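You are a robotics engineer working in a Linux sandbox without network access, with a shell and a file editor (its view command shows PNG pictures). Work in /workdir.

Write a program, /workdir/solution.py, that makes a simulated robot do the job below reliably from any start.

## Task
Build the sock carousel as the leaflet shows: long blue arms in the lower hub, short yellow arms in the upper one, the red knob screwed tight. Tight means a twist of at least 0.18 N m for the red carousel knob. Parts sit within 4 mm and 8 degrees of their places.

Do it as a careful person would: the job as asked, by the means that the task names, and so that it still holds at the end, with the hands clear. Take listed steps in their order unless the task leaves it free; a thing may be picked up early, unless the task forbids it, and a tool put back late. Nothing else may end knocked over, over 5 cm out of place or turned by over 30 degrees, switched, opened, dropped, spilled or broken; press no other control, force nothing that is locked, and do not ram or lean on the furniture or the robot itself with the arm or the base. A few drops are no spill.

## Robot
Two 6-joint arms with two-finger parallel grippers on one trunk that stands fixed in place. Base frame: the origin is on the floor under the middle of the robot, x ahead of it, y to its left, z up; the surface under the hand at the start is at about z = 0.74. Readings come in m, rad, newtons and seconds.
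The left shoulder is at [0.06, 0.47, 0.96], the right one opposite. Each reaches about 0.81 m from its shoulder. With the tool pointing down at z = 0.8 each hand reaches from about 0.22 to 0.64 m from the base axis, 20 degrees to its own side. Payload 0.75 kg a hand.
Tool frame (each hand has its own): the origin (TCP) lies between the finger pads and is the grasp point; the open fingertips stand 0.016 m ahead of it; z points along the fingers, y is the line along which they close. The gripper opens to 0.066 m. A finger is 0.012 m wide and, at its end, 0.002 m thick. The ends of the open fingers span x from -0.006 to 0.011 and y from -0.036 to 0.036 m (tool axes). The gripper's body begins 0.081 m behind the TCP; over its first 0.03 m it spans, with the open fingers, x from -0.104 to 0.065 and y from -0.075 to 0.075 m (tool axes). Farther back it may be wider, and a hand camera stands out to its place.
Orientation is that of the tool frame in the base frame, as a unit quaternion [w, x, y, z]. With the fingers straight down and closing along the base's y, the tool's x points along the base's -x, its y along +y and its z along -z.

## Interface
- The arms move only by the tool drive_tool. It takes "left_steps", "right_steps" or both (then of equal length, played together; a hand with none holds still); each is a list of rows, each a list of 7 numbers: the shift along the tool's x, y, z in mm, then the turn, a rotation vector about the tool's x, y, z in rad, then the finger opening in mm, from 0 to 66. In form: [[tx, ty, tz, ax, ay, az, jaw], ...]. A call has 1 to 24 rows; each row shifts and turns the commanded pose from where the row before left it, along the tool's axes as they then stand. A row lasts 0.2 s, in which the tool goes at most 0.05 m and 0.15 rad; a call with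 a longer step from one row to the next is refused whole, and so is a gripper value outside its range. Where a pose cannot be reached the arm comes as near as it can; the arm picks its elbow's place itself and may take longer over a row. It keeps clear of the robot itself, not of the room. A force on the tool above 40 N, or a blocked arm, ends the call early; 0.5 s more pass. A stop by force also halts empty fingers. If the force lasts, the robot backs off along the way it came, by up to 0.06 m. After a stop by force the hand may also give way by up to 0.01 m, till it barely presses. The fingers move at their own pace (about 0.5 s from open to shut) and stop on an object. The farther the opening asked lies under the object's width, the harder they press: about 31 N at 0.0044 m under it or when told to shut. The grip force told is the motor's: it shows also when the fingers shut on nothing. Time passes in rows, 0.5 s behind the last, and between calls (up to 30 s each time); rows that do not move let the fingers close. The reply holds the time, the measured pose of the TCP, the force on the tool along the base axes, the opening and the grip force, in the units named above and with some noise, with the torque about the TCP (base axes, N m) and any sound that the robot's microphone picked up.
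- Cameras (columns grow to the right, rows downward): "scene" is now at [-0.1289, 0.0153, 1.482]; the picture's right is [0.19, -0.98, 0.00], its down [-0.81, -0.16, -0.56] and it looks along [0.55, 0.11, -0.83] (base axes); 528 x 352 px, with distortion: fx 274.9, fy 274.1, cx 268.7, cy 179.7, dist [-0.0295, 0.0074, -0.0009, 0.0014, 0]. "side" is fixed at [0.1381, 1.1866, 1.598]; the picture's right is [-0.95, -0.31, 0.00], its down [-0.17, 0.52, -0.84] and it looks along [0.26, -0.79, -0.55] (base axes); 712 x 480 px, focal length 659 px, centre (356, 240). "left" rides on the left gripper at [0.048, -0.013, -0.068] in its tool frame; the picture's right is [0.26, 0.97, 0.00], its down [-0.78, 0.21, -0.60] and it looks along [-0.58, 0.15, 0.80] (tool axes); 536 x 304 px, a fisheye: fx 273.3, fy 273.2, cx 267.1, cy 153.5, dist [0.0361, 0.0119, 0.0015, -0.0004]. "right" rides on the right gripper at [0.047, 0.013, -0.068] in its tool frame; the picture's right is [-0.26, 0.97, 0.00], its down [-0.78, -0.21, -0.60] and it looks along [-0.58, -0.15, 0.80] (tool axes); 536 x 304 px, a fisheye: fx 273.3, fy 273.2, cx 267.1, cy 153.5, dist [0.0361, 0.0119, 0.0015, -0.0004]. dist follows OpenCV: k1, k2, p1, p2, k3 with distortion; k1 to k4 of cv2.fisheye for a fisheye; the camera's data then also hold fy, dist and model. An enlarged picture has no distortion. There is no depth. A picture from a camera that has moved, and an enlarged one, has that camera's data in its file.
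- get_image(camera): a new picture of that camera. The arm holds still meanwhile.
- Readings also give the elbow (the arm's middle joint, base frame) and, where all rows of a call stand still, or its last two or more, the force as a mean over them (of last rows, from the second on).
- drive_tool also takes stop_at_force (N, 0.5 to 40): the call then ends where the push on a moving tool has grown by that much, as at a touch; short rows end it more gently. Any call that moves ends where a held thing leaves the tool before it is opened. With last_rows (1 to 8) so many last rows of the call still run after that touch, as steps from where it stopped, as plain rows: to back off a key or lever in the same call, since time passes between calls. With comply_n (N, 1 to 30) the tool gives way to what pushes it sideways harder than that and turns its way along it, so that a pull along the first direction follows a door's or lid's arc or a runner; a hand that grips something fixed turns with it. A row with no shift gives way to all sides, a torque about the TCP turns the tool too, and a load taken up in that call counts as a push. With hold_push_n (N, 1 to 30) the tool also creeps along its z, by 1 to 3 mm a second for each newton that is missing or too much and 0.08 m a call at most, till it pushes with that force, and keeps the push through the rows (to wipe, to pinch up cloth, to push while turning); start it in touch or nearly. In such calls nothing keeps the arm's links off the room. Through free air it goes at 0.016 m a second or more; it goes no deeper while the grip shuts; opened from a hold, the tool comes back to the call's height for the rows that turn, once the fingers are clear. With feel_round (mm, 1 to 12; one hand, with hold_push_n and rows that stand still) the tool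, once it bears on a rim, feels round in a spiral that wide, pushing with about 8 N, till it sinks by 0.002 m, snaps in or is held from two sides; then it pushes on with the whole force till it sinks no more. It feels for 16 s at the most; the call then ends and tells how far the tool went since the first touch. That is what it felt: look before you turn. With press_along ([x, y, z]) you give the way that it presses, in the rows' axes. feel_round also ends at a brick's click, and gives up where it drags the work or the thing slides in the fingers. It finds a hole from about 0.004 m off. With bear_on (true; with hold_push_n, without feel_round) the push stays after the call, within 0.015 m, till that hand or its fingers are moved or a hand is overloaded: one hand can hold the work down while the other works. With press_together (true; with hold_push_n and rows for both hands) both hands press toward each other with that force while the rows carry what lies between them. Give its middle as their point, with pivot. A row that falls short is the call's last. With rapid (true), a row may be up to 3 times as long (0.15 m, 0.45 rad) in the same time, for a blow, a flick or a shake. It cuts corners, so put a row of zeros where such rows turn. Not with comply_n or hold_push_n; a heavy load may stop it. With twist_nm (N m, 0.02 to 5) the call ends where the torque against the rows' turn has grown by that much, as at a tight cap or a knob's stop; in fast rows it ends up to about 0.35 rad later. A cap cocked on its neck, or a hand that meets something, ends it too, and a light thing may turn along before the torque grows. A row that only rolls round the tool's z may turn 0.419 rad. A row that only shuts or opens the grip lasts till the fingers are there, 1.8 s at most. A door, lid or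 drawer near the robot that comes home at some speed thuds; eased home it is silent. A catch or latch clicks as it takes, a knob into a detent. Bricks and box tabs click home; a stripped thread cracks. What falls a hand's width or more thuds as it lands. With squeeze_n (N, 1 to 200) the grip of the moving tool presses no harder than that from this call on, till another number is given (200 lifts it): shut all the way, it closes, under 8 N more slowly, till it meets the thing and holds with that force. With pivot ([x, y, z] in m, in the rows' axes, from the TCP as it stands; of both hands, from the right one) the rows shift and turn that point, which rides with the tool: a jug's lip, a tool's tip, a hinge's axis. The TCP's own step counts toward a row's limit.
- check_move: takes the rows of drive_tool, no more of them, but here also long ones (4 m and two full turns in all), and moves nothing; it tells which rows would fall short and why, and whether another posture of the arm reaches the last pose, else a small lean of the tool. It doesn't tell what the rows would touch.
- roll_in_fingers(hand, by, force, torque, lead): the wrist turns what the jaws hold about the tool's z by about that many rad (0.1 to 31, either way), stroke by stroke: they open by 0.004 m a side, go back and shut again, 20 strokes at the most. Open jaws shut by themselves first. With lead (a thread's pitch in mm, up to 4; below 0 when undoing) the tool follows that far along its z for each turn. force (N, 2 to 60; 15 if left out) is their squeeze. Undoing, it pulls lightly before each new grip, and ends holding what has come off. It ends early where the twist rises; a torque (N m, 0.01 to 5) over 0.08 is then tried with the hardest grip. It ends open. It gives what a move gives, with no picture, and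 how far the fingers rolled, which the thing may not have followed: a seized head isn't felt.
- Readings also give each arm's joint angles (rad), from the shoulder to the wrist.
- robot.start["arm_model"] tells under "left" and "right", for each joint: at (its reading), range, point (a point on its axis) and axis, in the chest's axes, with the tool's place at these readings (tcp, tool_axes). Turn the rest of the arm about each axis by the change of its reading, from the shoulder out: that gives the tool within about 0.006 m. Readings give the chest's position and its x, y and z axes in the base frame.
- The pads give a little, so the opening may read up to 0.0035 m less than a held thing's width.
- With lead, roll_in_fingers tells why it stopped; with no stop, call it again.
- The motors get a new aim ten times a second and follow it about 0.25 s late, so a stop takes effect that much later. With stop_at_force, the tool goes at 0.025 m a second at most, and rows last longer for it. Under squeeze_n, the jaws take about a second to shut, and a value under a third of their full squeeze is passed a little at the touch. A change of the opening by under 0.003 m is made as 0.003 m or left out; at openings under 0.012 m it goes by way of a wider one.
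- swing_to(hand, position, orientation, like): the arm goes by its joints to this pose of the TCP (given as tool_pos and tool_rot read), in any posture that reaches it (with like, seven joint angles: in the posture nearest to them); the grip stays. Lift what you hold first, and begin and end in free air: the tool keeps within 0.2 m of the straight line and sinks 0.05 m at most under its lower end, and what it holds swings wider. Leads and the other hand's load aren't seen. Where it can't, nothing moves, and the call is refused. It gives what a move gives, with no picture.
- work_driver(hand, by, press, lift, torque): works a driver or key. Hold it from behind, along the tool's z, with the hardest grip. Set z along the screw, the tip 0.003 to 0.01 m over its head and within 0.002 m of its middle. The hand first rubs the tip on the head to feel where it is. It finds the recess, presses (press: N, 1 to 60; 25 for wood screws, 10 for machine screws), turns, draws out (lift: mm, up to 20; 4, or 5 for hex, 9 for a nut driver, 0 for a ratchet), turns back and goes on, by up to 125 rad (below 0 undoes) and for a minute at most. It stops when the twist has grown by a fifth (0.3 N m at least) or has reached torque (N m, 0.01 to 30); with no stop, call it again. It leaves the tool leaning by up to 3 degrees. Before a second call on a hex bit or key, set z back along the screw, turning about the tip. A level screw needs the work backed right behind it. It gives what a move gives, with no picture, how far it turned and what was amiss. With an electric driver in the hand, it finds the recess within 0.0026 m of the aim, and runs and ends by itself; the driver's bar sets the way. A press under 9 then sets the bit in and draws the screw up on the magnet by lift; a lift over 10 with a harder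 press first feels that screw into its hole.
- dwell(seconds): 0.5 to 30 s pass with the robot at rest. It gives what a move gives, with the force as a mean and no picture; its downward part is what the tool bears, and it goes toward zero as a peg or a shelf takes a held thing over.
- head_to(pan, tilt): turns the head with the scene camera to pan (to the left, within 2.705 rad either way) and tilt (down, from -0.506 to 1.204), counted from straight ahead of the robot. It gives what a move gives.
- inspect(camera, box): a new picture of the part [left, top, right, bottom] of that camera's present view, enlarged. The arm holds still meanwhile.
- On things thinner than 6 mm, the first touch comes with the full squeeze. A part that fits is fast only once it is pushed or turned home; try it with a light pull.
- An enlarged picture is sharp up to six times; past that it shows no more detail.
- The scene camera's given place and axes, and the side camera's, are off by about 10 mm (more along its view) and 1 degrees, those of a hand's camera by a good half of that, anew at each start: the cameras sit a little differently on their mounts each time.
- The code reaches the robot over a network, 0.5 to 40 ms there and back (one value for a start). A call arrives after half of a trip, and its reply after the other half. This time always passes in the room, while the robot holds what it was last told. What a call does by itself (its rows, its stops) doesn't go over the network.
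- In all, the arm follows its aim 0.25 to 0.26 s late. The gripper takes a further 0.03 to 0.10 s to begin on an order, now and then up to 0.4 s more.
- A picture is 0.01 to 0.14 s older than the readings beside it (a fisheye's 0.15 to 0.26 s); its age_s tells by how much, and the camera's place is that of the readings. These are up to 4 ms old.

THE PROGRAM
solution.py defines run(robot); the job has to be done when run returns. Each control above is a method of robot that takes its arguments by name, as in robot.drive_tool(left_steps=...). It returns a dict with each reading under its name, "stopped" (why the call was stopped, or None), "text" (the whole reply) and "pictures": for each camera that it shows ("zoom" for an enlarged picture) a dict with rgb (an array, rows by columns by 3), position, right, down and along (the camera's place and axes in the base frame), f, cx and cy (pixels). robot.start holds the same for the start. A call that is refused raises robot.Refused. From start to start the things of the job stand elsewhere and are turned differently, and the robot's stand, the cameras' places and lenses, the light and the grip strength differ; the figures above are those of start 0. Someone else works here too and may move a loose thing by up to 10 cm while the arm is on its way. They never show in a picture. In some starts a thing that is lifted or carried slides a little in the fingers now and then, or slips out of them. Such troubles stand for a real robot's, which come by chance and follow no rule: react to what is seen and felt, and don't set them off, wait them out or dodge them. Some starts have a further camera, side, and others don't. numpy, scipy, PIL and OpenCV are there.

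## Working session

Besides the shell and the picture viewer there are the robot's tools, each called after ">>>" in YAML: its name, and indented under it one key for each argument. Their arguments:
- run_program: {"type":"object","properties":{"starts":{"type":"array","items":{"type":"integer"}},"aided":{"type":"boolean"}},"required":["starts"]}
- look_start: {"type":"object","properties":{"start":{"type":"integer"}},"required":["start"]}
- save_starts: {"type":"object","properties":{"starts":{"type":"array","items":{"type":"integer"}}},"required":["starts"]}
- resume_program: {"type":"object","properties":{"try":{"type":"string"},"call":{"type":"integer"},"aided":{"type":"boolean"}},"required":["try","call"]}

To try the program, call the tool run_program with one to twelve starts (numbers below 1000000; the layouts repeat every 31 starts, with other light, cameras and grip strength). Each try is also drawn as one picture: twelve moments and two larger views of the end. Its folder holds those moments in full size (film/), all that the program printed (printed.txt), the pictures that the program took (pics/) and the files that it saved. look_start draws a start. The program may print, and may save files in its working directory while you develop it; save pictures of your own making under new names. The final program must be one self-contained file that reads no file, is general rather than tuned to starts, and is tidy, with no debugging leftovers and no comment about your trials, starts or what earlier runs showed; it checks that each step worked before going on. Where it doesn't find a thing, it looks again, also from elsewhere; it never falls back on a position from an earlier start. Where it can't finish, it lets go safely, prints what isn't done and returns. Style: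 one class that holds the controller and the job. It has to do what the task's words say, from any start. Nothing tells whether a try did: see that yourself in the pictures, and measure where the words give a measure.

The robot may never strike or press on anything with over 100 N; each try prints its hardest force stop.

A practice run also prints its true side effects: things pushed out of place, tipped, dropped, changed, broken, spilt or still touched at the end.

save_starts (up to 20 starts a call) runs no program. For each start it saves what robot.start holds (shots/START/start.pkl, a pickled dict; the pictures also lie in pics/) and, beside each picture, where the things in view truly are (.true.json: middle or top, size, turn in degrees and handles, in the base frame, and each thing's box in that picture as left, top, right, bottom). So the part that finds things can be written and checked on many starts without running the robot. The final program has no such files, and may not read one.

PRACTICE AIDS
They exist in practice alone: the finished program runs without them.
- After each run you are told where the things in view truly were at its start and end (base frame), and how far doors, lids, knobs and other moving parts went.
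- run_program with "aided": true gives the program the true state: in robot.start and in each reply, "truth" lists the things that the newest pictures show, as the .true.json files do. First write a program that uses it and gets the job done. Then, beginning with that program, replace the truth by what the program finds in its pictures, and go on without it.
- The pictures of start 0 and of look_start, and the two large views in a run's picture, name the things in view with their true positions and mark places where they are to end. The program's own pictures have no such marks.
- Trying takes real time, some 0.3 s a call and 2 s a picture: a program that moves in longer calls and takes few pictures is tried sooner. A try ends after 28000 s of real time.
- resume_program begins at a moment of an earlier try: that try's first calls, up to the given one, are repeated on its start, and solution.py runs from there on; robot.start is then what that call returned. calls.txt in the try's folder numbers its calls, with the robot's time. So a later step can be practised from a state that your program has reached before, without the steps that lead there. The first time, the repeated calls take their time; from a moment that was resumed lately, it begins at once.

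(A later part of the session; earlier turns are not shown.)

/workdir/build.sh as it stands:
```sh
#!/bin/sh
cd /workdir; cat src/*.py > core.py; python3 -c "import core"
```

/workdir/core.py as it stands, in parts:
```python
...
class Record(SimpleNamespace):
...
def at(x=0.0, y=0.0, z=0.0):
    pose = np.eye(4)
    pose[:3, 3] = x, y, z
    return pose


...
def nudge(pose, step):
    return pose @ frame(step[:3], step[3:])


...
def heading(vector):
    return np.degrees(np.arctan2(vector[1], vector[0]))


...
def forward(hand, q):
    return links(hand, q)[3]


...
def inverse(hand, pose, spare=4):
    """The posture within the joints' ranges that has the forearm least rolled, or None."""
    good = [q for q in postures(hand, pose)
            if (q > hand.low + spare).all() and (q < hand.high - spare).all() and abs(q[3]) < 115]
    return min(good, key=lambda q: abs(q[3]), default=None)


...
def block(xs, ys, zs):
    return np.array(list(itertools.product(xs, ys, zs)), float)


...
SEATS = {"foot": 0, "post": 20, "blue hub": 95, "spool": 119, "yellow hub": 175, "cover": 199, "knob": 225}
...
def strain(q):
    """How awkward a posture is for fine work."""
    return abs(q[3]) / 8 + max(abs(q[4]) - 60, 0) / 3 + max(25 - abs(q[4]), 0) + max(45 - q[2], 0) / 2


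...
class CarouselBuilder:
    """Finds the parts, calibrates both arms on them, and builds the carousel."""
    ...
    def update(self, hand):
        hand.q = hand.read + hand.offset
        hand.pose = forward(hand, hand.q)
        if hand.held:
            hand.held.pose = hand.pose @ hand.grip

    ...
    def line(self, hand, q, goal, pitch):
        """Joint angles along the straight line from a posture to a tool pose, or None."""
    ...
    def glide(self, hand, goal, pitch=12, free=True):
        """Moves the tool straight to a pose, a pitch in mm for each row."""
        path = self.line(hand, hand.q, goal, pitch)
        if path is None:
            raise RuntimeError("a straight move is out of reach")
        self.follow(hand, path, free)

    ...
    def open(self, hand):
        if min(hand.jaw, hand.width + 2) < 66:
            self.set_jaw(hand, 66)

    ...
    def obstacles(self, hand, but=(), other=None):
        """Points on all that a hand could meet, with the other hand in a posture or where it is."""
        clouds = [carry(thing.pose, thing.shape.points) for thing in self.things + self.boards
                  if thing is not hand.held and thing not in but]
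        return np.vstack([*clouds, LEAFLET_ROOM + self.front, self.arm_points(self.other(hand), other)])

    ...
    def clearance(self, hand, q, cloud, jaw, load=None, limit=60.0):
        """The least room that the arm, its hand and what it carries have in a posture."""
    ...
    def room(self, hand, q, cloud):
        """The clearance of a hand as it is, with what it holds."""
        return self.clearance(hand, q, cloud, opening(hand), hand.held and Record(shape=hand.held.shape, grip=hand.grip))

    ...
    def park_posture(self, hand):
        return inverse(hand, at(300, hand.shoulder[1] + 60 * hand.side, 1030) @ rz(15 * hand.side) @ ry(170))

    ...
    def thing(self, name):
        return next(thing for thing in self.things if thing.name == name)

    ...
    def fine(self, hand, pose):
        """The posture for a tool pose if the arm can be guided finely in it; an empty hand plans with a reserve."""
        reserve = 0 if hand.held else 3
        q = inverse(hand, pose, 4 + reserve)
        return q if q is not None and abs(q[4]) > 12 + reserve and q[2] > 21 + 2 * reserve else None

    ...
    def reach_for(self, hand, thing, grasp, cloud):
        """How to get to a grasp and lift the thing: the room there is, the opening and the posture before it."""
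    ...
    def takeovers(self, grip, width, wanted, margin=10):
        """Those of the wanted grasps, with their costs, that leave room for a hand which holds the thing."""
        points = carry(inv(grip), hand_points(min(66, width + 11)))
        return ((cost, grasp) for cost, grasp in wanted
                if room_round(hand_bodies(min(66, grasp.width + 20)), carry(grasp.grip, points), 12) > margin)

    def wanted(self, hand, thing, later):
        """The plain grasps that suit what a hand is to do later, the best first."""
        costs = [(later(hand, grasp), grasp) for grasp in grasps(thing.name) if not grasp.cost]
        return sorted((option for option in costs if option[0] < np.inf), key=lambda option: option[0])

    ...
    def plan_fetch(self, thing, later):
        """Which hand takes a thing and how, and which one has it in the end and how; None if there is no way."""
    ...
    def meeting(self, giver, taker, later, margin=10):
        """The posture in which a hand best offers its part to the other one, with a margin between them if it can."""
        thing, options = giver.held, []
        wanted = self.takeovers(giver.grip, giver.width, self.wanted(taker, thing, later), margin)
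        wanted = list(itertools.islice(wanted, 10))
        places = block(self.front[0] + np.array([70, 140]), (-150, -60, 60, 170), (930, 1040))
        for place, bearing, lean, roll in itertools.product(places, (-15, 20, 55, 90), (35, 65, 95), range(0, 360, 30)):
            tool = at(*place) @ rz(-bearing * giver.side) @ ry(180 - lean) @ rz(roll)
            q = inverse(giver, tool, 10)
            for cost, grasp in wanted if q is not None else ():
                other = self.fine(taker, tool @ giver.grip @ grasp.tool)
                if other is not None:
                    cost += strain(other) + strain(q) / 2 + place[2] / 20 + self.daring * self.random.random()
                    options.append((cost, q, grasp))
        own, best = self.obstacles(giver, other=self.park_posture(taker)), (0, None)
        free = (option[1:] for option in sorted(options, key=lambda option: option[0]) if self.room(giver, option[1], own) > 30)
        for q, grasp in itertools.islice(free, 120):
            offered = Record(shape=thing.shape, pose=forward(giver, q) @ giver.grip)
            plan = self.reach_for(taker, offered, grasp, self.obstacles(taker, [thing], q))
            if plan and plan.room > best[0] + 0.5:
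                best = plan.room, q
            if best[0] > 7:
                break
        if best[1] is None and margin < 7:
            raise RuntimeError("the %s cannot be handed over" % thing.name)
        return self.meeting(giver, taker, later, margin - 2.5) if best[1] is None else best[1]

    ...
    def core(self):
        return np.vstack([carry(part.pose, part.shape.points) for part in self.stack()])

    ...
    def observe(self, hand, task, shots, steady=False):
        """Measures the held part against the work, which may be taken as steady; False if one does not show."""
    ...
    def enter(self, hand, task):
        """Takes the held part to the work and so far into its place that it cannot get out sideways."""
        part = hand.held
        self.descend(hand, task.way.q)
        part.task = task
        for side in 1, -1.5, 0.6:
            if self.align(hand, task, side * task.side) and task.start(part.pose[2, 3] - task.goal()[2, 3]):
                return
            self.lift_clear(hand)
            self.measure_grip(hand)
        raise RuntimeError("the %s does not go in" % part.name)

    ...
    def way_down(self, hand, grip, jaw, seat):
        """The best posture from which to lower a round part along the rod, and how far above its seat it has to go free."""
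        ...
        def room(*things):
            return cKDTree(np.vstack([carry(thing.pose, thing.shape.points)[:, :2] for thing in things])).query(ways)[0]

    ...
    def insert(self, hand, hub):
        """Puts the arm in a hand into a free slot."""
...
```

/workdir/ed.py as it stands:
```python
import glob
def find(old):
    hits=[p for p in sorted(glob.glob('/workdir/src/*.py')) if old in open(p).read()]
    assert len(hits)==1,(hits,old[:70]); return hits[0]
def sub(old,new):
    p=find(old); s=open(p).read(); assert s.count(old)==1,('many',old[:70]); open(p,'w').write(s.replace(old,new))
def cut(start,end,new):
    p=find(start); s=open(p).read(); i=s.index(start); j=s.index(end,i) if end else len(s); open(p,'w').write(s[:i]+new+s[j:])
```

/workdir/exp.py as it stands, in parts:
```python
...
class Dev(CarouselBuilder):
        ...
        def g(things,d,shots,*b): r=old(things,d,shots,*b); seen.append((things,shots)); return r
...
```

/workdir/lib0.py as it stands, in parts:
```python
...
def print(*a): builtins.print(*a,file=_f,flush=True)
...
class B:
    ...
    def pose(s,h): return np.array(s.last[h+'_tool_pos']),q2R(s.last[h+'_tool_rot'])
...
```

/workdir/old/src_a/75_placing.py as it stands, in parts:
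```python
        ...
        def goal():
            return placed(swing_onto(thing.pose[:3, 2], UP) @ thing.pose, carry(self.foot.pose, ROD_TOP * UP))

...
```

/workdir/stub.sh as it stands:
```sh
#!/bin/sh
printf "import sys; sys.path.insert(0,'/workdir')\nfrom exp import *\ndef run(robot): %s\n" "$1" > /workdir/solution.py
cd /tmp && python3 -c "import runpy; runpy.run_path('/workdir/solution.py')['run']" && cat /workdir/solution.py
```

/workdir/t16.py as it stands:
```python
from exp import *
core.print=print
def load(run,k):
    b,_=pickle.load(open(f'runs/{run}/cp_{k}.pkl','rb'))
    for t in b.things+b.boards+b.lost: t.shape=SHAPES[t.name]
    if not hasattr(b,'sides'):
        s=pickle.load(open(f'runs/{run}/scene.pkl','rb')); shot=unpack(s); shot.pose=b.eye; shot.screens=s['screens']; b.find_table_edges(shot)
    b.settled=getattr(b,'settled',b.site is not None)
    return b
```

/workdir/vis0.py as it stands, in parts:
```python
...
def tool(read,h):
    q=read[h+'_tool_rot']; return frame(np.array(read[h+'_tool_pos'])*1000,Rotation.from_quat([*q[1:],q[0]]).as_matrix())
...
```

```bash
cd /workdir; cat > t30.py <<'EOF'
from t16 import *
import dev,exp
exp.log=lambda *a:None
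b=load('029_start77',16); knob=b.thing('knob'); seat=SEATS['knob']; costs={}
def later(hand, grasp):
    if (hand.name, grasp.style) not in costs:
        costs[hand.name, grasp.style] = b.way_down(hand, grasp.grip, min(66, grasp.width + 10), seat).cost
    return costs[hand.name, grasp.style]
plan=CarouselBuilder.plan_fetch(b,knob,later); print(plan.grasp.style,plan.final.style)
W=b.wanted(b.right,knob,later); print(sorted({(round(c,1),g.style) for c,g in W}))
L,R=b.left,b.right
for h in b.hands: h.read=b.park_posture(h)-h.offset; b.update(h)
rng=np.random.default_rng(1)
for k in range(5):
    L.held=knob; L.grasp=plan.grasp; L.width=18.9; L.jaw=0; L.grip=nudge(plan.grasp.grip,rng.normal(size=6)*[1,1,1,.01,.01,.01]*(k>0)); b.update(L)
    for m in 10,7.5,5:
        w=list(itertools.islice(b.takeovers(L.grip,L.width,W,m),200)); print(' margin',m,len(w),[(g.style[1],round(heading(g.tool[:3,1]))) for c,g in w[:10]])
    t=time.process_time()
    try: q=CarouselBuilder.meeting(b,L,R,later); print(k,q.round(),time.process_time()-t)
    except RuntimeError as e: print(k,e,time.process_time()-t)
EOF
OMP_NUM_THREADS=1 python3 t30.py
```

```text
(3, 180, 6) (20, 25, 6)
[(np.float64(0.8), (20, 25, 6)), (np.float64(0.9), (20, 32, 6)), (np.float64(1.0), (20, 40, 6)), (np.float64(2.7), (20, -30, 6)), (np.float64(7.4), (20, 15, 6)), (np.float64(8.5), (20, -15, 6)), (np.float64(8.7), (20, 80, 6)), (np.float64(9.9), (20, 50, 6)), (np.float64(13.0), (20, 70, 6)), (np.float64(15.2), (20, -65, 6)), (np.float64(18.6), (20, 62, 6)), (np.float64(29.9), (20, 0, 6))]
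 margin 10 62 [(25, 180), (25, -165), (25, -150), (25, 0), (25, 15), (25, 30), (32, 180), (32, -165), (32, -150), (32, 0)]
 margin 7.5 92 [(25, 180), (25, -165), (25, -150), (25, -135), (25, -15), (25, 0), (25, 15), (25, 30), (32, 180), (32, -165)]
 margin 5 172 [(25, 105), (25, 165), (25, 180), (25, -165), (25, -150), (25, -135), (25, -120), (25, -75), (25, -30), (25, -15)]
0 the knob cannot be handed over 9.227211267
 margin 10 56 [(25, -165), (25, -150), (25, 0), (25, 15), (25, 30), (32, -165), (32, -150), (32, 0), (32, 15), (32, 30)]
 margin 7.5 89 [(25, 180), (25, -165), (25, -150), (25, -135), (25, -15), (25, 0), (25, 15), (25, 30), (32, 180), (32, -165)]
 margin 5 173 [(25, 105), (25, 165), (25, 180), (25, -165), (25, -150), (25, -135), (25, -120), (25, -75), (25, -30), (25, -15)]
1 [-18.  20.  94. -73.  65.  76.] 8.333380305999999
 margin 10 39 [(25, -165), (25, 15), (32, -165), (32, -150), (32, 0), (32, 15), (40, -165), (40, -150), (40, 0), (40, 15)]
 margin 7.5 87 [(25, 180), (25, -165), (25, -150), (25, -135), (25, 0), (25, 15), (25, 30), (32, 180), (32, -165), (32, -150)]
 margin 5 161 [(25, 105), (25, 165), (25, 180), (25, -165), (25, -150), (25, -135), (25, -120), (25, -75), (25, -30), (25, -15)]
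2 [-42.  48.  71.  62. -57. 129.] 3.998959683999999
 margin 10 41 [(25, -165), (25, 15), (32, -165), (32, -150), (32, 0), (32, 15), (40, -165), (40, -150), (40, 0), (40, 15)]
 margin 7.5 88 [(25, 180), (25, -165), (25, -150), (25, -135), (25, -15), (25, 0), (25, 15), (25, 30), (32, 180), (32, -165)]
 margin 5 171 [(25, 105), (25, 165), (25, 180), (25, -165), (25, -150), (25, -135), (25, -120), (25, -75), (25, -30), (25, -15)]
3 [-42.  48.  71.  62. -57. 129.] 3.643292195000001
 margin 10 22 [(25, -165), (25, 15), (32, -165), (32, 15), (40, -165), (40, 15), (-30, -165), (-30, 15), (15, -165), (15, 15)]
 margin 7.5 63 [(25, 180), (25, -165), (25, -150), (25, 0), (25, 15), (25, 30), (32, 180), (32, -165), (32, -150), (32, 0)]
 margin 5 121 [(25, 120), (25, 180), (25, -165), (25, -150), (25, -135), (25, -15), (25, 0), (25, 15), (25, 30), (25, 45)]
4 [-42.  48.  71.  62. -57. 129.] 3.9894211720000037
```

```bash
cd /workdir; cat >> t30.py <<'EOF'
EOF
python3 - <<'EOF'
s=open('/workdir/t30.py').read()
s=s[:s.index('rng=')]+'''
import collections
L.held=knob; L.grasp=plan.grasp; L.width=18.9; L.jaw=0; L.grip=plan.grasp.grip; b.update(L)
giver,taker,thing=L,R,knob
wanted=list(itertools.islice(b.takeovers(L.grip,L.width,W,10),10)); options=[]; n=0
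places = block(b.front[0] + np.array([70, 140]), (-150, -60, 60, 170), (930, 1040))
for place, bearing, lean, roll in itertools.product(places, (-15, 20, 55, 90), (35, 65, 95), range(0, 360, 30)):
    tool = at(*place) @ rz(-bearing * giver.side) @ ry(180 - lean) @ rz(roll)
    q = inverse(giver, tool, 10); n+=q is not None
    for cost, grasp in wanted if q is not None else ():
        other = b.fine(taker, tool @ giver.grip @ grasp.tool)
        if other is not None:
            options.append((cost+strain(other) + strain(q) / 2 + place[2] / 20, q, grasp,place,bearing,lean,roll,other))
print(n,len(options))
own=b.obstacles(giver, other=b.park_posture(taker)); k=0; C=collections.Counter()
for c,q,g,place,bearing,lean,roll,other in sorted(options,key=lambda o:o[0]):
    r=b.room(giver,q,own)
    if r<=30: C['crowded',tuple(place)]+=1; continue
    k+=1
    offered = Record(shape=thing.shape, pose=forward(giver, q) @ giver.grip); cl=b.obstacles(taker, [thing], q)
    p=b.reach_for(taker, offered, g, cl)
    C[bool(p),tuple(place),bearing,lean]+=1
    if k%15==0 or p and C['ok']<6: C['ok']+=bool(p); print(k,place,bearing,lean,roll,g.style,'clear %.1f'%b.clearance(taker,other,cl,40,None,8),p and p.room, other.round())
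for x in sorted(C.items(),key=str): print(x)
'''
open('/workdir/t31.py','w').write(s)
EOF
OMP_NUM_THREADS=1 python3 t31.py | sed 's/np.float64//g' | cut -c1-150 | head -90
```

```text
(3, 180, 6) (20, 25, 6)
[((0.8), (20, 25, 6)), ((0.9), (20, 32, 6)), ((1.0), (20, 40, 6)), ((2.7), (20, -30, 6)), ((7.4), (20, 15, 6)), ((8.5), (20, -15, 6)), ((8.7), (20, 80
1514 2804
15 [422.  60. 930.] 90 95 0 (20, 32, 6) clear -28.0 None [ 53.  46.  93.  -7. -45.  92.]
30 [422.  60. 930.] 90 65 150 (20, 32, 6) clear -44.0 None [ 48.  51.  91. -25. -56. 155.]
45 [422.  60. 930.] 90 95 180 (20, 25, 6) clear -43.5 None [ 49.  46.  92. -22. -46. 102.]
60 [422.  60. 930.] 90 65 180 (20, 32, 6) clear -27.8 None [ 53.  58.  89.  -6. -71. 119.]
75 [492.  60. 930.] 90 65 0 (20, 25, 6) clear -48.3 None [ 43.  66.  73. -22. -68. 129.]
90 [422. 170. 930.] 90 95 30 (20, 25, 6) clear -20.3 None [ 57.  61.  66. -14. -40.  86.]
105 [422.  60. 930.] 55 95 300 (20, 32, 6) clear -25.9 None [39. 54. 59. 72. 56. 28.]
120 [422. 170. 930.] 90 65 120 (20, 25, 6) clear -48.2 None [  50.   67.   56.  -50.  -46. -154.]
132 [ 422.  170. 1040.] 90 65 330 (20, 32, 6) clear 8.0 0.7526201844900697 [ 58.  53.  65.  -7. -35. 134.]
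135 [ 492.   60. 1040.] 90 65 330 (20, 32, 6) clear -15.2 None [ 46.  49.  79. -15. -52. 128.]
150 [ 422.  170. 1040.] 90 65 0 (20, 32, 6) clear 7.9 None [ 61.  66.  56.   7. -61.  85.]
165 [422.  60. 930.] 90 65 180 (20, 25, 6) clear -27.9 None [ 50.  60.  87. -15. -75. 123.]
180 [492.  60. 930.] 90 65 300 (20, 25, 6) clear -49.8 None [  36.   63.   65.  -60.  -58. -151.]
195 [422.  60. 930.] 55 95 300 (20, 25, 6) clear -26.0 None [37. 58. 53. 75. 64. 26.]
200 [ 422.  -60. 1040.] 90 95 30 (20, 32, 6) clear 5.0 2.8427663044420797 [ 39.  23. 113. -26. -52.  92.]
205 [ 422.   60. 1040.] 90 95 0 (20, 32, 6) clear 4.5 3.731418064628201 [ 52.  35.  92. -11. -41.  83.]
206 [ 422.   60. 1040.] 90 95 30 (20, 32, 6) clear 4.5 2.842766304442307 [ 52.  35.  92. -11. -41.  83.]
207 [ 422.   60. 1040.] 90 95 210 (20, 32, 6) clear 4.5 3.7314180646280874 [ 52.  35.  92. -11. -41.  83.]
208 [ 422.   60. 1040.] 90 95 0 (20, 32, 6) clear 8.0 5.079999999999927 [ 53.  32.  91. -11. -29.  97.]
210 [492.  60. 930.] 55 95 30 (20, 32, 6) clear -30.7 None [ 33.  70.  48. -72. -67. 131.]
225 [ 492.   60. 1040.] 90 65 150 (20, 25, 6) clear -26.7 None [ 43.  51.  76. -25. -57. 134.]
240 [492.  60. 930.] 90 65 270 (20, 32, 6) clear -39.5 None [  37.   59.   67.  -65.  -51. -146.]
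255 [422.  60. 930.] 90 95 30 (20, 25, 6) clear -28.4 None [ 46.  57.  87. -27. -70.  62.]
270 [ 492.  170. 1040.] 90 65 0 (20, 25, 6) clear -19.1 None [ 52.  66.  46. -20. -41. 133.]
285 [422.  60. 930.] 90 95 30 (20, 32, 6) clear -28.0 None [ 49.  59.  87. -18. -75.  58.]
300 [ 422.  170. 1040.] 90 95 210 (20, 32, 6) clear 7.9 3.7314180646280874 [ 60.  50.  65.   1. -29.  74.]
315 [ 422.  -60. 1040.] 90 95 180 (20, 25, 6) clear 7.4 2.842766304441966 [ 35.  23. 110. -40. -53. 102.]
330 [422.  60. 930.] 90 95 120 (20, 32, 6) clear -28.0 None [45. 42. 74. 64. 31. 79.]
345 [ 422.   60. 1040.] 90 95 210 (20, 25, 6) clear -3.7 None [ 48.  38.  90. -27. -50.  82.]
360 [ 422.   60. 1040.] 55 95 150 (20, 32, 6) clear 7.9 3.731418064628542 [39. 47. 49. 63. 62. 46.]
375 [ 422.  -60. 1040.] 90 65 180 (20, 32, 6) clear -14.3 None [ 40.  31. 113. -19. -69. 127.]
390 [ 492.   60. 1040.] 90 95 0 (20, 32, 6) clear 4.4 2.0885159690469663 [ 46.  40.  78. -29. -26. 113.]
405 [422.  60. 930.] 90 95 240 (20, 25, 6) clear -27.8 None [40. 49. 66. 72. 50. 98.]
420 [422. 170. 930.] 90 95 330 (20, 32, 6) clear 7.9 None [ 60.  56.  65.   5. -19.  96.]
435 [422.  60. 930.] 90 95 90 (20, 25, 6) clear -27.7 None [42. 46. 71. 74. 42. 82.]
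450 [422.  60. 930.] 55 95 210 (20, 25, 6) clear -48.0 None [ 36.  67.  59. -70. -76. 111.]
465 [422. 170. 930.] 90 95 300 (20, 25, 6) clear 7.4 2.842766304442307 [52. 59. 47. 60. 31. 91.]
480 [ 492.   60. 1040.] 90 95 0 (20, 25, 6) clear -1.3 None [ 42.  43.  77. -40. -39. 108.]
495 [492.  60. 930.] 90 95 150 (20, 25, 6) clear -21.6 None [  41.   49.   71.  -81.  -28. -162.]
510 [ 492.   60. 1040.] 90 65 120 (20, 25, 6) clear 0.2 None [  38.   49.   70.  -57.  -49. -159.]
525 [ 422.   60. 1040.] 55 95 150 (20, 25, 6) clear 8.0 5.079999999999927 [37. 49. 52. 77. 64. 21.]
540 [ 422.   60. 1040.] 90 65 120 (20, 25, 6) clear -27.2 None [  42.   41.   82.  -58.  -52. -148.]
555 [ 422.   60. 1040.] 90 35 300 (20, 32, 6) clear -38.1 None [  44.   54.   79.  -35.  -75. -162.]
570 [ 492.   60. 1040.] 55 95 30 (20, 32, 6) clear 7.4 None [ 33.  60.  47. -77. -63. 144.]
585 [492.  60. 930.] 90 95 60 (20, 32, 6) clear -47.7 None [ 38.  74.  58. -39. -79.  47.]
600 [422.  60. 930.] 55 65 330 (20, 25, 6) clear -47.3 None [ 38.  71.  60. -59. -81. 157.]
615 [ 492.   60. 1040.] 90 95 330 (20, 32, 6) clear 7.4 2.8427663044424207 [44. 40. 62. 51. 25. 70.]
630 [ 492.   60. 1040.] 90 95 270 (20, 32, 6) clear 7.9 3.731418064628315 [ 40.  48.  42.  42.  51. 106.]
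645 [ 422.   60. 1040.] 90 65 270 (20, 25, 6) clear -27.7 None [  40.   44.   77.  -67.  -57. -127.]
660 [ 422.  -60. 1040.] 90 65 270 (20, 32, 6) clear -7.4 None [  29.   27.  100.  -71.  -57. -144.]
675 [ 422.   60. 1040.] 90 95 90 (20, 25, 6) clear 7.4 2.8427663044421934 [44. 35. 67. 60. 40. 89.]
690 [492.  60. 930.] 90 95 270 (20, 25, 6) clear -45.1 None [ 36.  74.  54. -52. -77.  41.]
705 [422. 170. 930.] 55 95 330 (20, 32, 6) clear -19.2 None [47. 69. 40. 91. 45. -4.]
720 [ 492.   60. 1040.] 90 95 300 (20, 25, 6) clear 8.0 5.080000000000041 [40. 43. 56. 59. 38. 76.]
735 [ 492.   60. 1040.] 90 65 120 (20, 32, 6) clear -7.6 None [  37.   48.   64.  -77.  -46. -129.]
750 [ 422.   60. 1040.] 90 35 270 (20, 25, 6) clear -39.4 None [  45.   59.   75.  -32.  -82. -163.]
765 [ 492.  -60. 1040.] 90 65 330 (20, 25, 6) clear -24.0 None [ 31.  41.  96. -35. -71. 138.]
780 [ 422.   60. 1040.] 55 95 60 (20, 32, 6) clear -12.9 None [ 37.  58.  60. -62. -78. 102.]
795 [ 422.   60. 1040.] 55 35 150 (20, 32, 6) clear -49.2 None [  40.   65.   59.  -49.  -84. -162.]
810 [ 422.  -60. 1040.] 90 95 120 (20, 25, 6) clear 7.4 2.8427663044421934 [34. 18. 98. 88. 34. 27.]
825 [422.  60. 930.] 55 65 300 (20, 25, 6) clear -41.9 None [  35.   73.   45.  -81.  -81. -146.]
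840 [ 422.   60. 1040.] 90 95 60 (20, 25, 6) clear 8.0 5.0800000000000125 [ 39.  46.  50.  64.  65. 129.]
855 [ 492.  170. 1040.] 90 95 210 (20, 25, 6) clear 7.5 3.731418064628201 [ 51.  59.  47. -41. -23. 114.]
870 [ 492.   60. 1040.] 90 35 270 (20, 32, 6) clear -42.9 None [  39.   62.   62.  -41.  -70. -153.]
885 [ 492.   60. 1040.] 90 65 270 (20, 25, 6) clear -14.8 None [ 34.  58.  50. -80. -65. -97.]
900 [ 492.  -60. 1040.] 90 65 210 (20, 32, 6) clear -26.0 None [ 36.  47.  96. -16. -83. 102.]
915 [ 492.   60. 1040.] 90 65 90 (20, 25, 6) clear -8.5 None [  35.   54.   58.  -76.  -58. -116.]
930 [ 422.  -60. 1040.] 90 65 210 (20, 25, 6) clear -21.8 None [ 39.  42. 107. -20. -90.  99.]
945 [422.  60. 930.] 55 95 300 (20, 25, 6) clear -20.1 None [37. 67. 32. 62. 78. 70.]
960 [422.  60. 930.] 90 95 120 (20, 32, 6) clear -40.2 None [ 39.  72.  62. -51. -89.  21.]
975 [ 492.  170. 1040.] 90 65 300 (20, 32, 6) clear 0.7 0.7063220919109483 [  48.   62.   41.  -73.  -28. -137.]
990 [ 422.   60. 1040.] 90 65 60 (20, 25, 6) clear -48.9 None [ 49.  64.  71. -16. -93.  57.]
1005 [492. 170. 930.] 90 95 120 (20, 25, 6) clear -13.0 None [48. 69. 29. 53. 32. 85.]
1020 [ 422.   60. 1040.] 90 95 270 (20, 25, 6) clear -23.4 None [ 39.  53.  71. -55. -76.  30.]
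1035 [ 422.  170. 1040.] 90 95 270 (20, 25, 6) clear -18.7 None [ 48.  69.  40. -55. -61.  39.]
1050 [ 422.  -60. 1040.] 90 95 30 (20, 25, 6) clear 7.4 2.8427663044424207 [ 26.  37.  70.  70.  78. 126.]
1065 [ 422.   60. 1040.] 90 35 240 (20, 32, 6) clear -40.8 None [  39.   66.   55.  -57.  -86. -109.]
1080 [ 422.   60. 1040.] 90 65 270 (20, 25, 6) clear -48.1 None [ 48.  68.  65. -21. -96.  44.]
1095 [ 422.  170. 1040.] 90 95 120 (20, 25, 6) clear 7.5 3.731418064628201 [ 52.  55.  33.  41.  43. 114.]
1110 [ 492.   60. 1040.] 55 65 0 (20, 32, 6) clear -37.7 None [ 37.  69.  48. -46. -76. 138.]
1125 [ 422.   60. 1040.] 90 95 30 (20, 25, 6) clear 8.0 5.079999999999927 [ 36.  54.  44.  75.  75. 151.]
1140 [ 422.   60. 1040.] 90 95 120 (20, 25, 6) clear -7.1 None [ 36.  57.  59. -70. -79.  14.]
1155 [ 422.   60. 1040.] 90 65 300 (20, 25, 6) clear -49.5 None [ 44.  73.  53. -33. -98.  21.]
1170 [ 492.  -60. 1040.] 90 65 30 (20, 25, 6) clear -37.0 None [ 33.  57.  85. -25. -97.  78.]
1185 [ 422.  -60. 1040.] 90 65 90 (20, 32, 6) clear -3.7 None [  25.   35.   87.  -86.  -72. -108.]
1200 [ 492.  -60. 1040.] 55 95 240 (20, 25, 6) clear 4.3 4.292107663007471 [ 21.  66.  44. -75. -96. 102.]
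1215 [ 422.  -60. 1040.] 90 95 180 (20, 25, 6) clear 7.5 3.7314180646284285 [ 24.  43.  67.  80.  87. 149.]
```

```bash
cd /workdir; sed -n 538,547p runs/029_start88/log.txt | cut -c1-200; echo ...; sed -n 555,562p runs/029_start88/log.txt | cut -c1-200; echo; sed -n 430,460p runs/029_start85/log.txt | cut -c1-200
```

```text
  creep [ 0.4 -0.1 -4.8] cmd [ 2.5  0.1 -0.9] -> [0.5 0.2 0.2] F [-14.6, -4.6, 1.6] ex 0.7
  creep [ 0.5  0.2 -8.8] cmd [ 1.6  2.1 -9.2] -> [-2.4 -0.5  0.3] F [-14.6, -5.5, 1.1] ex 0.0
  creep [-0.1  0.4 -7.6] cmd [-3.6  0.7 -9.7] -> [2.7 0.2 2. ] F [5.0, 0.9, 2.3] ex 2.0
  creep [ 0.2 -0.7  0.9] cmd [ 2.9 -3.3  3.1] -> [-1.4 -0.2 -2.1] F [-13.7, -4.1, 1.1] ex 0.8
  jaw right (0, 200) 7.0 32.7 [ 0.4 -1.3 -0.2]
  glide right [ 546. -284.  836.] miss [1.  0.1 3.2] [ 0.1  0.2 -0. ] q [  19.   66.   36.    4.   94. -150.] F [0.4, -0.6, -4.7] w 7.0
enter right yellow arm cost=20.0 heading=-124.0 q=[60. 48. 38. -1. 79.  4.] low=[60. 48. 47. -1. 71.  4.] slot=4 turn=0.0
  glide right [349.  30. 997.] miss [ 0.2 -0.6  2.2] [-0.  -0.  -0.2] q [60. 48. 38. -1. 79.  4.] F [0.4, 1.4, 2.8] w 7.0
 observe [150] True 0.82 0.79 [0.81] part [-0.9  0.   0.4 -0.   0.2 -0. ] work [-0.5 -4.5  1.8] [-0.7 -0.3  0.5] cam [ 4.9 -0.4 -5.6] sep 0 tip [-2.5 -0.2 19.6]
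  glide right [349.  30. 999.] miss [ 0.5  0.6 -0.5] [-0.3 -0.   0.1] q [61. 53. 26. -3. 90.  3.] F [-8.2, -14.4, -5.4] w 7.0
...
PRINT Setback: a straight move is out of reach. ['add_arm', 'insert', 'enter', 'lift_clear', 'glide']
  glide right [ 349.   35. 1006.] miss [ 0.2  0.3 -1.5] [ 0.   0.2 -0. ] q [61. 57. 18. -4. 95.  3.] F [-8.7, -14.7, -6.2] w 6.8
  glide right [ 457. -392.  793.] miss [ 0.  -0.5 -0.5] [-0.1 -0.1  0.4] q [ 16.  44.  87. -12.  61. 143.] F [1.7, 0.3, 2.2] w 6.8
  creep [ 0.  0. -5.] cmd [ 0.1 -0.3 -5. ] -> [0.8 0.4 1.5] F [0.0, 0.1, 3.3] ex 0.4
  creep [ 0.6  0.1 -4. ] cmd [ 4.7 -0.  -1.2] -> [-2.4 -0.5 -1.5] F [-8.1, -1.3, 1.5] ex 0.3
  creep [-2.   0.2 -3. ] cmd [-5.8  1.4 -5.9] -> [ 0.8 -0.   1.4] F [1.9, 0.2, 2.0] ex 1.9
  creep [ 0.7 -0.2 -3. ] cmd [ 4.8 -1.5 -0.2] -> [ 0.1  0.2 -1. ] F [-7.8, -1.4, 3.3] ex 0.5
  creep [ 0.   0.1 -3. ] cmd [ 0.3  2.7 -3.2] -> [-2.2  0.1 -3. ] F [-9.8, -3.4, 8.0] ex 2.4

  creep [ 0.   0.3 -4.5] cmd [ 0.6  4.  -1.1] -> [-0.4  0.3 -2.6] F [-10.2, -8.1, 3.1] ex 2.2
 deeper [0.5 0.3 1.2]
  jaw right (0, 200) 10.4 20.0 [0.  0.2 0.2]
  glide right [ 496. -135.  813.] miss [0.5 0.  2.5] [-0.1 -0.   0.1] q [ 37.  59.  51.   3.  68. 126.] F [2.1, 1.3, -4.5] w 10.4
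meeting [ 33.  23. 116. -44. -30. -30.] [ 430. -150.  930.] 1.6s
 refused swing_to it found no way there; nothing moved
 refused right [ 37.  59.  51.   3.  68. 126.] -> [ 33.  23. 116. -44. -30. -30.] [ 430. -150.  930.] room 60 other [-54.  -3. 118.  36.  28. -51.]
 refused swing_to it found no way there; nothing moved
 refused right [ 35.  41.  83. -21.  19.  48.] -> [ 33.  23. 116. -44. -30. -30.] [ 430. -150.  930.] room 60 other [-54.  -3. 118.  36.  28. -51.]
  glide left [ 399. -106.  910.] miss [-0.3 -0.9  0.6] [0.1 0.2 0.3] q [-52.  56.  52. -48.  38.  21.] F [-9.1, 11.0, 0.8] w 26.9
  creep [-0.2 -4.7 -2.6] cmd [-0.2 -4.8 -2.6] -> [-0.7 -0.3 -0.8] F [-9.6, 11.4, 0.0] ex 1.4
  creep [-0.5 -7.3 -6.6] cmd [-0.1 -7.4 -6.4] -> [-0.1  0.7  0.9] F [-9.2, 11.2, 1.3] ex 0.9
  creep [-0.1 -5.2 -4.2] cmd [-0.1 -5.2 -4.2] -> [ 0.4 -0.6 -0.7] F [-8.7, 10.7, 1.0] ex 1.4
  jaw left (0, 200) 10.1 19.9 [ 0.6 -1.1 -0.7]
  glide left [399. -84. 927.] miss [0.6 0.4 1.5] [ 0.1 -0.   0.1] q [-50.  51.  58. -50.  39.  23.] F [8.5, -11.1, -1.7] w 28.0
PRINT Setback: the yellow arm was missed. ['add_arm', 'fetch', 'hand_over', 'take']
 refused swing_to it found no way there; nothing moved
 refused right [ 33.  23. 116. -44. -29. -30.] -> [ 12.  34. 102. -24.  51. 119.] [ 430. -454.  808.] room 50 other [-50.  51.  58. -49.  39.  23.]
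 refused swing_to it found no way there; nothing moved
 refused right [ 33.  23. 116. -44. -29. -30.] -> [ 23.  28. 109. -34.  11.  45.] [ 491. -314.  842.] room 60 other [-50.  51.  58. -49.  39.  23.]
  glide right [ 430. -454.  770.] miss [ 0.6 -0.2 -1.3] [-0.2 -0.   0.3] q [ 12.  39. 102. -26.  46. 122.] F [1.3, 0.4, 3.3] w 10.4
  creep [ 0.  0. -5.] cmd [ 4.   0.7 -3.1] -> [0.3 0.6 0.9] F [-6.6, -1.1, 2.7] ex 0.8
  creep [ 0.2  0.6 -4. ] cmd [ 0.3  2.6 -4. ] -> [-0.7  0.7 -1.5] F [-7.4, -2.0, 7.4] ex 1.8
  creep [-0.3  0.7 -3. ] cmd [-5.1 -0.4 -5.2] -> [-2.6  0.3 -2.2] F [-0.2, 0.4, 14.7] ex 4.4
 sink False 9.5 of 25.0 extra calls -4
  glide right [ 432. -437.  810.] miss [0.7 0.3 3.3] [-0.4 -0.1  0.1] q [ 15.  36. 100. -23.  53. 120.] F [-0.8, -1.0, -4.3] w 21.6
PUT yellow arm [ 430. -466.  751.] tilt 90
 locate 123 foot 0.55 14 [434.01 118.52 740.57] [-6.77 -0.58  0.57 -0.05 -0.   -0.  ]
 find_turn 124 [0.29 0.83 0.51 0.99 0.89 0.98] [65.  63.4 64.2 63.4 64.9 64.2]
 find_turn 126 [0.86 1.  ] [4.  4.3]
 examine 128 yellow arm 0.89 [ 573.1 -333.8  775.1] hd 3 tilt 4
```

```bash
cd /workdir; cat > /tmp/e.py <<'EOF'
import sys; sys.path.insert(0,'/workdir')
from ed import *
sub('''        part = hand.held
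        self.glide(hand, at(z=max(part.task.goal()[2, 3] + 25 - part.pose[2, 3], 3)) @ hand.pose, 8, False)
''','''        below = (hand.held.task.goal() - hand.held.pose)[2, 3]
        goals = [at(z=max(below + room, 3)) @ hand.pose for room in (25, 18, 10)]
        self.glide(hand, next((goal for goal in goals if self.line(hand, hand.q, goal, 8)), goals[-1]), 8, False)
''')
sub("options.append((cost, q, grasp))\n        own, best = self.obstacles(giver, other=self.park_posture(taker)), (0, None)\n        free = (option[1:] for option in sorted(options, key=lambda option: option[0]) if self.room(giver, option[1], own) > 30)\n",
'''options.append((cost, q, other, grasp))
        clouds = {hand: self.obstacles(hand, [thing], self.park_posture(self.other(hand))) for hand in self.hands}
        free = ((q, grasp) for _, q, other, grasp in sorted(options, key=lambda option: option[0])
                if self.room(giver, q, clouds[giver]) > 30 and self.room(taker, other, clouds[taker]) > 20)
        best = 0, None
''')
sub("(-150, -60, 60, 170), (930, 1040))","(-150, -60, 60, 170), (930, 1040, 1120))")
EOF
python3 /tmp/e.py; ./build.sh; OMP_NUM_THREADS=1 python3 t30.py | grep -v margin; cat dry.py
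```

```text
(3, 180, 6) (20, 25, 6)
[(np.float64(0.8), (20, 25, 6)), (np.float64(0.9), (20, 32, 6)), (np.float64(1.0), (20, 40, 6)), (np.float64(2.7), (20, -30, 6)), (np.float64(7.4), (20, 15, 6)), (np.float64(8.5), (20, -15, 6)), (np.float64(8.7), (20, 80, 6)), (np.float64(9.9), (20, 50, 6)), (np.float64(13.0), (20, 70, 6)), (np.float64(15.2), (20, -65, 6)), (np.float64(18.6), (20, 62, 6)), (np.float64(29.9), (20, 0, 6))]
0 [-32.  25.  71. -64.  58.  81.] 14.710328313999998
1 [-30.  36.  91.  66. -70. -47.] 15.280286263
2 [-42.  48.  71.  62. -57. 129.] 16.841536293999994
3 [-42.  48.  71.  62. -57. 129.] 17.243156915999997
4 [-32.  25.  71. -64.  58.  81.] 15.94437886
"kinematic dry run of the whole job from a surveyed state"
from t16 import *
import exp,dev,resource
out=[]
def say(*a): out.append(' '.join(str(x) for x in a)); V and print(*a,flush=True)
V=os.environ.get('V')
core.print=lambda *a: say('PRINT',*a,[f.name for f in traceback.extract_tb(sys.exc_info()[2]) if f.filename.endswith('core.py')][1:] if sys.exc_info()[0] else '')
class Refused(Exception): pass
class Dry(CarouselBuilder):
    swings=0
    def put(self,hand,q): hand.read=q-hand.offset; hand.aim=q; self.update(hand)
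    def swing(self,hand,q): self.put(hand,q); self.swings+=1
    def follow(self,hand,path,free=True): self.put(hand,path[-1])
    def shift(self,hand,v,pitch=4):
        o=postures(hand,at(*v)@hand.pose)
        if not o: raise RuntimeError('shift out of reach')
        self.put(hand,min(o,key=lambda q:np.abs(q-hand.q).max()))
    def creep(self,hand,point,target,pitch=4): self.shift(hand,target-carry(hand.pose,point)); return np.zeros(3)
    def set_jaw(self,hand,o,squeeze=200): hand.jaw=o; hand.width=o or getattr(self,'w',0); self.w=0
    def take(self,thing,plan,*a):
        g=plan.grasp; V and say('  take',thing.name,plan.hand.name,g.style[:4],'extra',g.cost,'room %.1f cost %.0f'%(plan.room,plan.cost),plan.q.round())
        if g.cost>5: say('awk',thing.name,g.style[:3],g.cost)
        self.gw=g.width-1; super().take(thing,plan,*a)
        if os.environ.get('P') and thing.name!='foot':
            h=plan.hand; r=self.random.normal; h.grip=at(r()*1.3,0,r()*1.3)@ry(r()*2)@h.grip; self.update(h)
    def meeting(self,g,t,later,margin=10):
        if margin<10: say('margin',margin)
        return super().meeting(g,t,later,margin)
    def leaves_room(self,h,task):
        r=super().leaves_room(h,task); r or say('NOROOM',h.held.name); return r
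    def approach(self,hand,tool,via): r=super().approach(hand,tool,via); self.w=self.gw; return r
    def relax(self,hand): pass
    def excess(self,hand): return np.zeros(3)
    def rest(self): pass
    def glance(self,*a): pass
    def measure_grip(self,*a): pass
    def find_foot(self,*a): pass
    def snap(self,hand,*a): return Record(pose=hand.pose@hand.mount,screens=[])
    def overview(self,*a): return Record(pose=self.eye,screens=[])
    def search(self,name,shots,region): return Record(match=1,pose=self.ex.pose)
    def examine(self,t): self.ex=t; return super().examine(t)
    def observe(self,*a): return True
    def height_of(self,part,task,shot): part.pose=task.place(); return 5 if part.shape.kind=='arm' and not part.fitted and len(task.base.arms) in (1,4) else 0
    def find_turn(self,hand,hub): self.set_jaw(hand,66)
    def turn_hub(self,hub,turn): say('turn%s%.0f'%(hub.name[0],turn)); super().turn_hub(hub,turn)
    def hand_over(self,g,t,later):
        say('HO',g.held.name); look=self.look; self.look=lambda *a,**k: look(*a,**k) and None
        try: super().hand_over(g,t,later)
        finally: del self.look
    def sink(self,h,tip,steps,*a,**k): return super().sink(h,tip,steps,*a,**k) if len(steps)!=7 or steps[0]!=5 else super().sink(h,tip,[12],*a,**k) and False
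    def put_down(self,hand): t=hand.held; super().put_down(hand); say('PUT',t.name,t.pose[:3,3].round())
    def refit(self,*a): pass
    def grip_knob(self,h,*a): self.gw=self.w=28; sj=self.set_jaw; self.set_jaw=lambda h,o: (setattr(self,'w',28),sj(h,o)); super().grip_knob(h,*a); del self.set_jaw
    def roll(self,h,*a,**k): self.reply={h.name+'_wrist_torque':[0,0,1]}; return bool(k)
    def choose_site(self): s=super().choose_site(); say('site',self.foot.pose[:2,3].round(),s[:2].round(),'edge %.0f'%(s[0]-self.front[0]),[int(norm((s-h.shoulder)[:2])) for h in self.hands]); return s
    def checkpoint(self,f):
        for t in self.things: t.task=None
        pickle.dump((self,0),open(f,'wb'))
def dry(run,tag):
    b=load(run,tag); b.__class__=Dry; b.robot=Record(Refused=Refused); b.sag=0; b.troubles=(RuntimeError,); b.site=getattr(b,'site',None); [setattr(t,'proud',0) for t in b.things]; out.clear(); t0=time.process_time(); T=[]
    try:
        for k,step in enumerate(b.steps()):
            if k<=(0 if tag=="new" else int(tag)-(int(tag)>0 and int(run[:3])<28)): continue
            t=time.process_time(); V and say('STEP',k); b.persist(*step[1:]); T.append(round(time.process_time()-t))
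    except Exception as e: say('FAILED at',k,e if isinstance(e,RuntimeError) else traceback.format_exc()); b.checkpoint(f'runs/{run}/cp_dry.pkl')
    print(run,'%.0fs %dMB'%(time.process_time()-t0,resource.getrusage(0).ru_maxrss//1024),T,'swings',b.swings,'' if V else '; '.join(out),flush=True)
if __name__=='__main__':
    for r in sys.argv[1:]: r,_,tag=r.partition(':'); dry(r,tag or 'new')
```

```bash
cd /workdir; export OMP_NUM_THREADS=1; (python3 dry.py 029_start87:0 029_start77:0 > /tmp/a.txt 2>&1 & P=1 python3 dry.py 029_start85:0 029_start83:0 > /tmp/b.txt 2>&1; wait); cat /tmp/a.txt /tmp/b.txt | cut -c1-900
```

```text
029_start87 204s 142MB [21, 13, 12, 3, 8, 10, 34, 5, 3, 3, 16, 16, 25, 15, 12, 3, 7, 0, 0, 0] swings 313 site [545.  62.] [435. 112.] edge 81 [518, 692]; turnb-120; HO blue arm; turnb-172; PUT yellow arm [ 500. -419.  763.]; HO yellow arm; HO yellow arm; HO yellow arm; PRINT Setback: the yellow arm cannot be taken. ['add_arm', 'fetch', 'move_aside', 'pick_up']; awk yellow arm (55.5, 4.7, 45) 10.0; HO yellow arm
029_start77 165s 146MB [23, 3, 3, 4, 4, 15, 11, 23, 5, 10, 5, 6, 5, 9, 7, 9, 23, 0, 1, 0] swings 291 site [491. -45.] [ 433. -112.] edge 81 [691, 517]; PUT spool [ 462. -520.  740.]; PUT knob [462. 460. 768.]; awk blue arm (30, 4.7, 30) 35.0; HO blue arm; HO blue arm; turnb-121; HO blue arm; HO knob; turny-13
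029_start85 157s 140MB [9, 13, 11, 6, 11, 4, 7, 5, 3, 3, 15, 19, 19, 16, 5, 4, 6, 0, 1, 0] swings 288 site [541.  19.] [441. 120.] edge 81 [517, 702]; turnb158; HO yellow arm; HO yellow arm; PUT yellow arm [ 429. -480.  763.]; turny94; HO yellow arm; turny-148; turny-28
029_start83 135s 146MB [19, 3, 3, 14, 17, 3, 16, 12, 4, 9, 5, 4, 3, 4, 5, 9, 4, 0, 0, 0] swings 287 site [433. -31.] [ 435. -112.] edge 81 [692, 518]; PUT spool [ 464. -540.  740.]; PUT yellow arm [ 605. -536.  761.]; HO blue arm; HO blue arm; turnb-125; HO blue arm; HO blue arm; turny-23
```

```bash
cd /workdir; cat > t32.py <<'EOF'
from ob1 import *
core.outline=old_outline
class F(CarouselBuilder):
    def __init__(s): s.daring=0
    def pivots(s,h): return s.p
    def set_pose(s,t,p): t.pose=p
    def restack(s,w): pass
for run,ns in (('029_start79',(165,177,179,181,186,204,206)),('029_start87',(85,)),):
  for n in list(ns)+[int(os.path.basename(f)[4:7]) for f in sorted(glob.glob(f'runs/{run}/obs_*'))[:6]]:
    d,shots=load(f'runs/{run}/obs_{n:03d}.pkl'); b=F(); b.p=d['pivots']
    part=Record(shape=SHAPES[d['part'][0]],pose=d['part'][1]); work=Record(shape=SHAPES[d['work'][0]],pose=d['work'][1],arms={k:Record(shape=SHAPES[a],pose=p) for k,(a,p) in enumerate(d['arms'])})
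    t=time.process_time(); r=b.observe(Record(held=part),Record(work=work),shots,d['steady']); print(run,n,d['part'][0],len(d['arms']),r,'%.1f'%heading(work.pose[:3,0]),[round(s.match,2) for s in shots],'%.1fs'%(time.process_time()-t))
EOF
OMP_NUM_THREADS=1 python3 t32.py | sed 's/np.float64//g'; rm -rf old/src_030; cp -r src old/src_030; ./stub.sh "go(robot)"; cat solution.py; df -h /workdir | tail -1; du -sh runs
```

```text
029_start79 165 yellow arm 3 True 168.8 [(0.89)] 0.1s
029_start79 177 yellow arm 4 True 170.1 [(0.81)] 0.2s
029_start79 179 yellow arm 4 True 171.6 [(0.62), (0.55)] 0.3s
029_start79 181 yellow arm 4 True 175.0 [(0.57)] 0.2s
029_start79 186 yellow arm 4 True 174.1 [(0.71)] 0.2s
029_start79 204 yellow arm 4 True 172.0 [(0.88), (0.82)] 0.3s
029_start79 206 yellow arm 4 True 171.8 [(0.79)] 0.2s
029_start79 44 post 0 True -0.0 [(0.9)] 0.1s
029_start79 46 post 0 True -0.0 [(0.9), (0.91)] 0.2s
029_start79 52 blue hub 0 True 0.7 [(0.91)] 0.1s
029_start79 54 blue hub 0 True 0.7 [(0.89), (0.69)] 0.2s
029_start79 60 blue arm 0 True -73.9 [(0.95)] 0.1s
029_start79 62 blue arm 0 True -73.7 [(0.88), (0.82)] 0.4s
029_start87 85 blue arm 2 True 8.6 [(0.91)] 0.1s
029_start87 31 post 0 True 0.0 [(0.91)] 0.1s
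029_start87 33 post 0 True 0.0 [(0.86), (0.95)] 0.2s
029_start87 35 post 0 True 0.0 [(0.93), (0.9)] 0.2s
029_start87 41 blue hub 0 True -1.2 [(0.86)] 0.1s
029_start87 43 blue hub 0 True -1.2 [(0.92), (0.92)] 0.2s
029_start87 48 blue arm 0 True 10.3 [(0.91)] 0.1s
import sys; sys.path.insert(0,'/workdir')
from exp import *
def run(robot): go(robot)
import sys; sys.path.insert(0,'/workdir')
from exp import *
def run(robot): go(robot)
/dev/vda        252G  9.1G   73G  12% /
7.4G	runs
```

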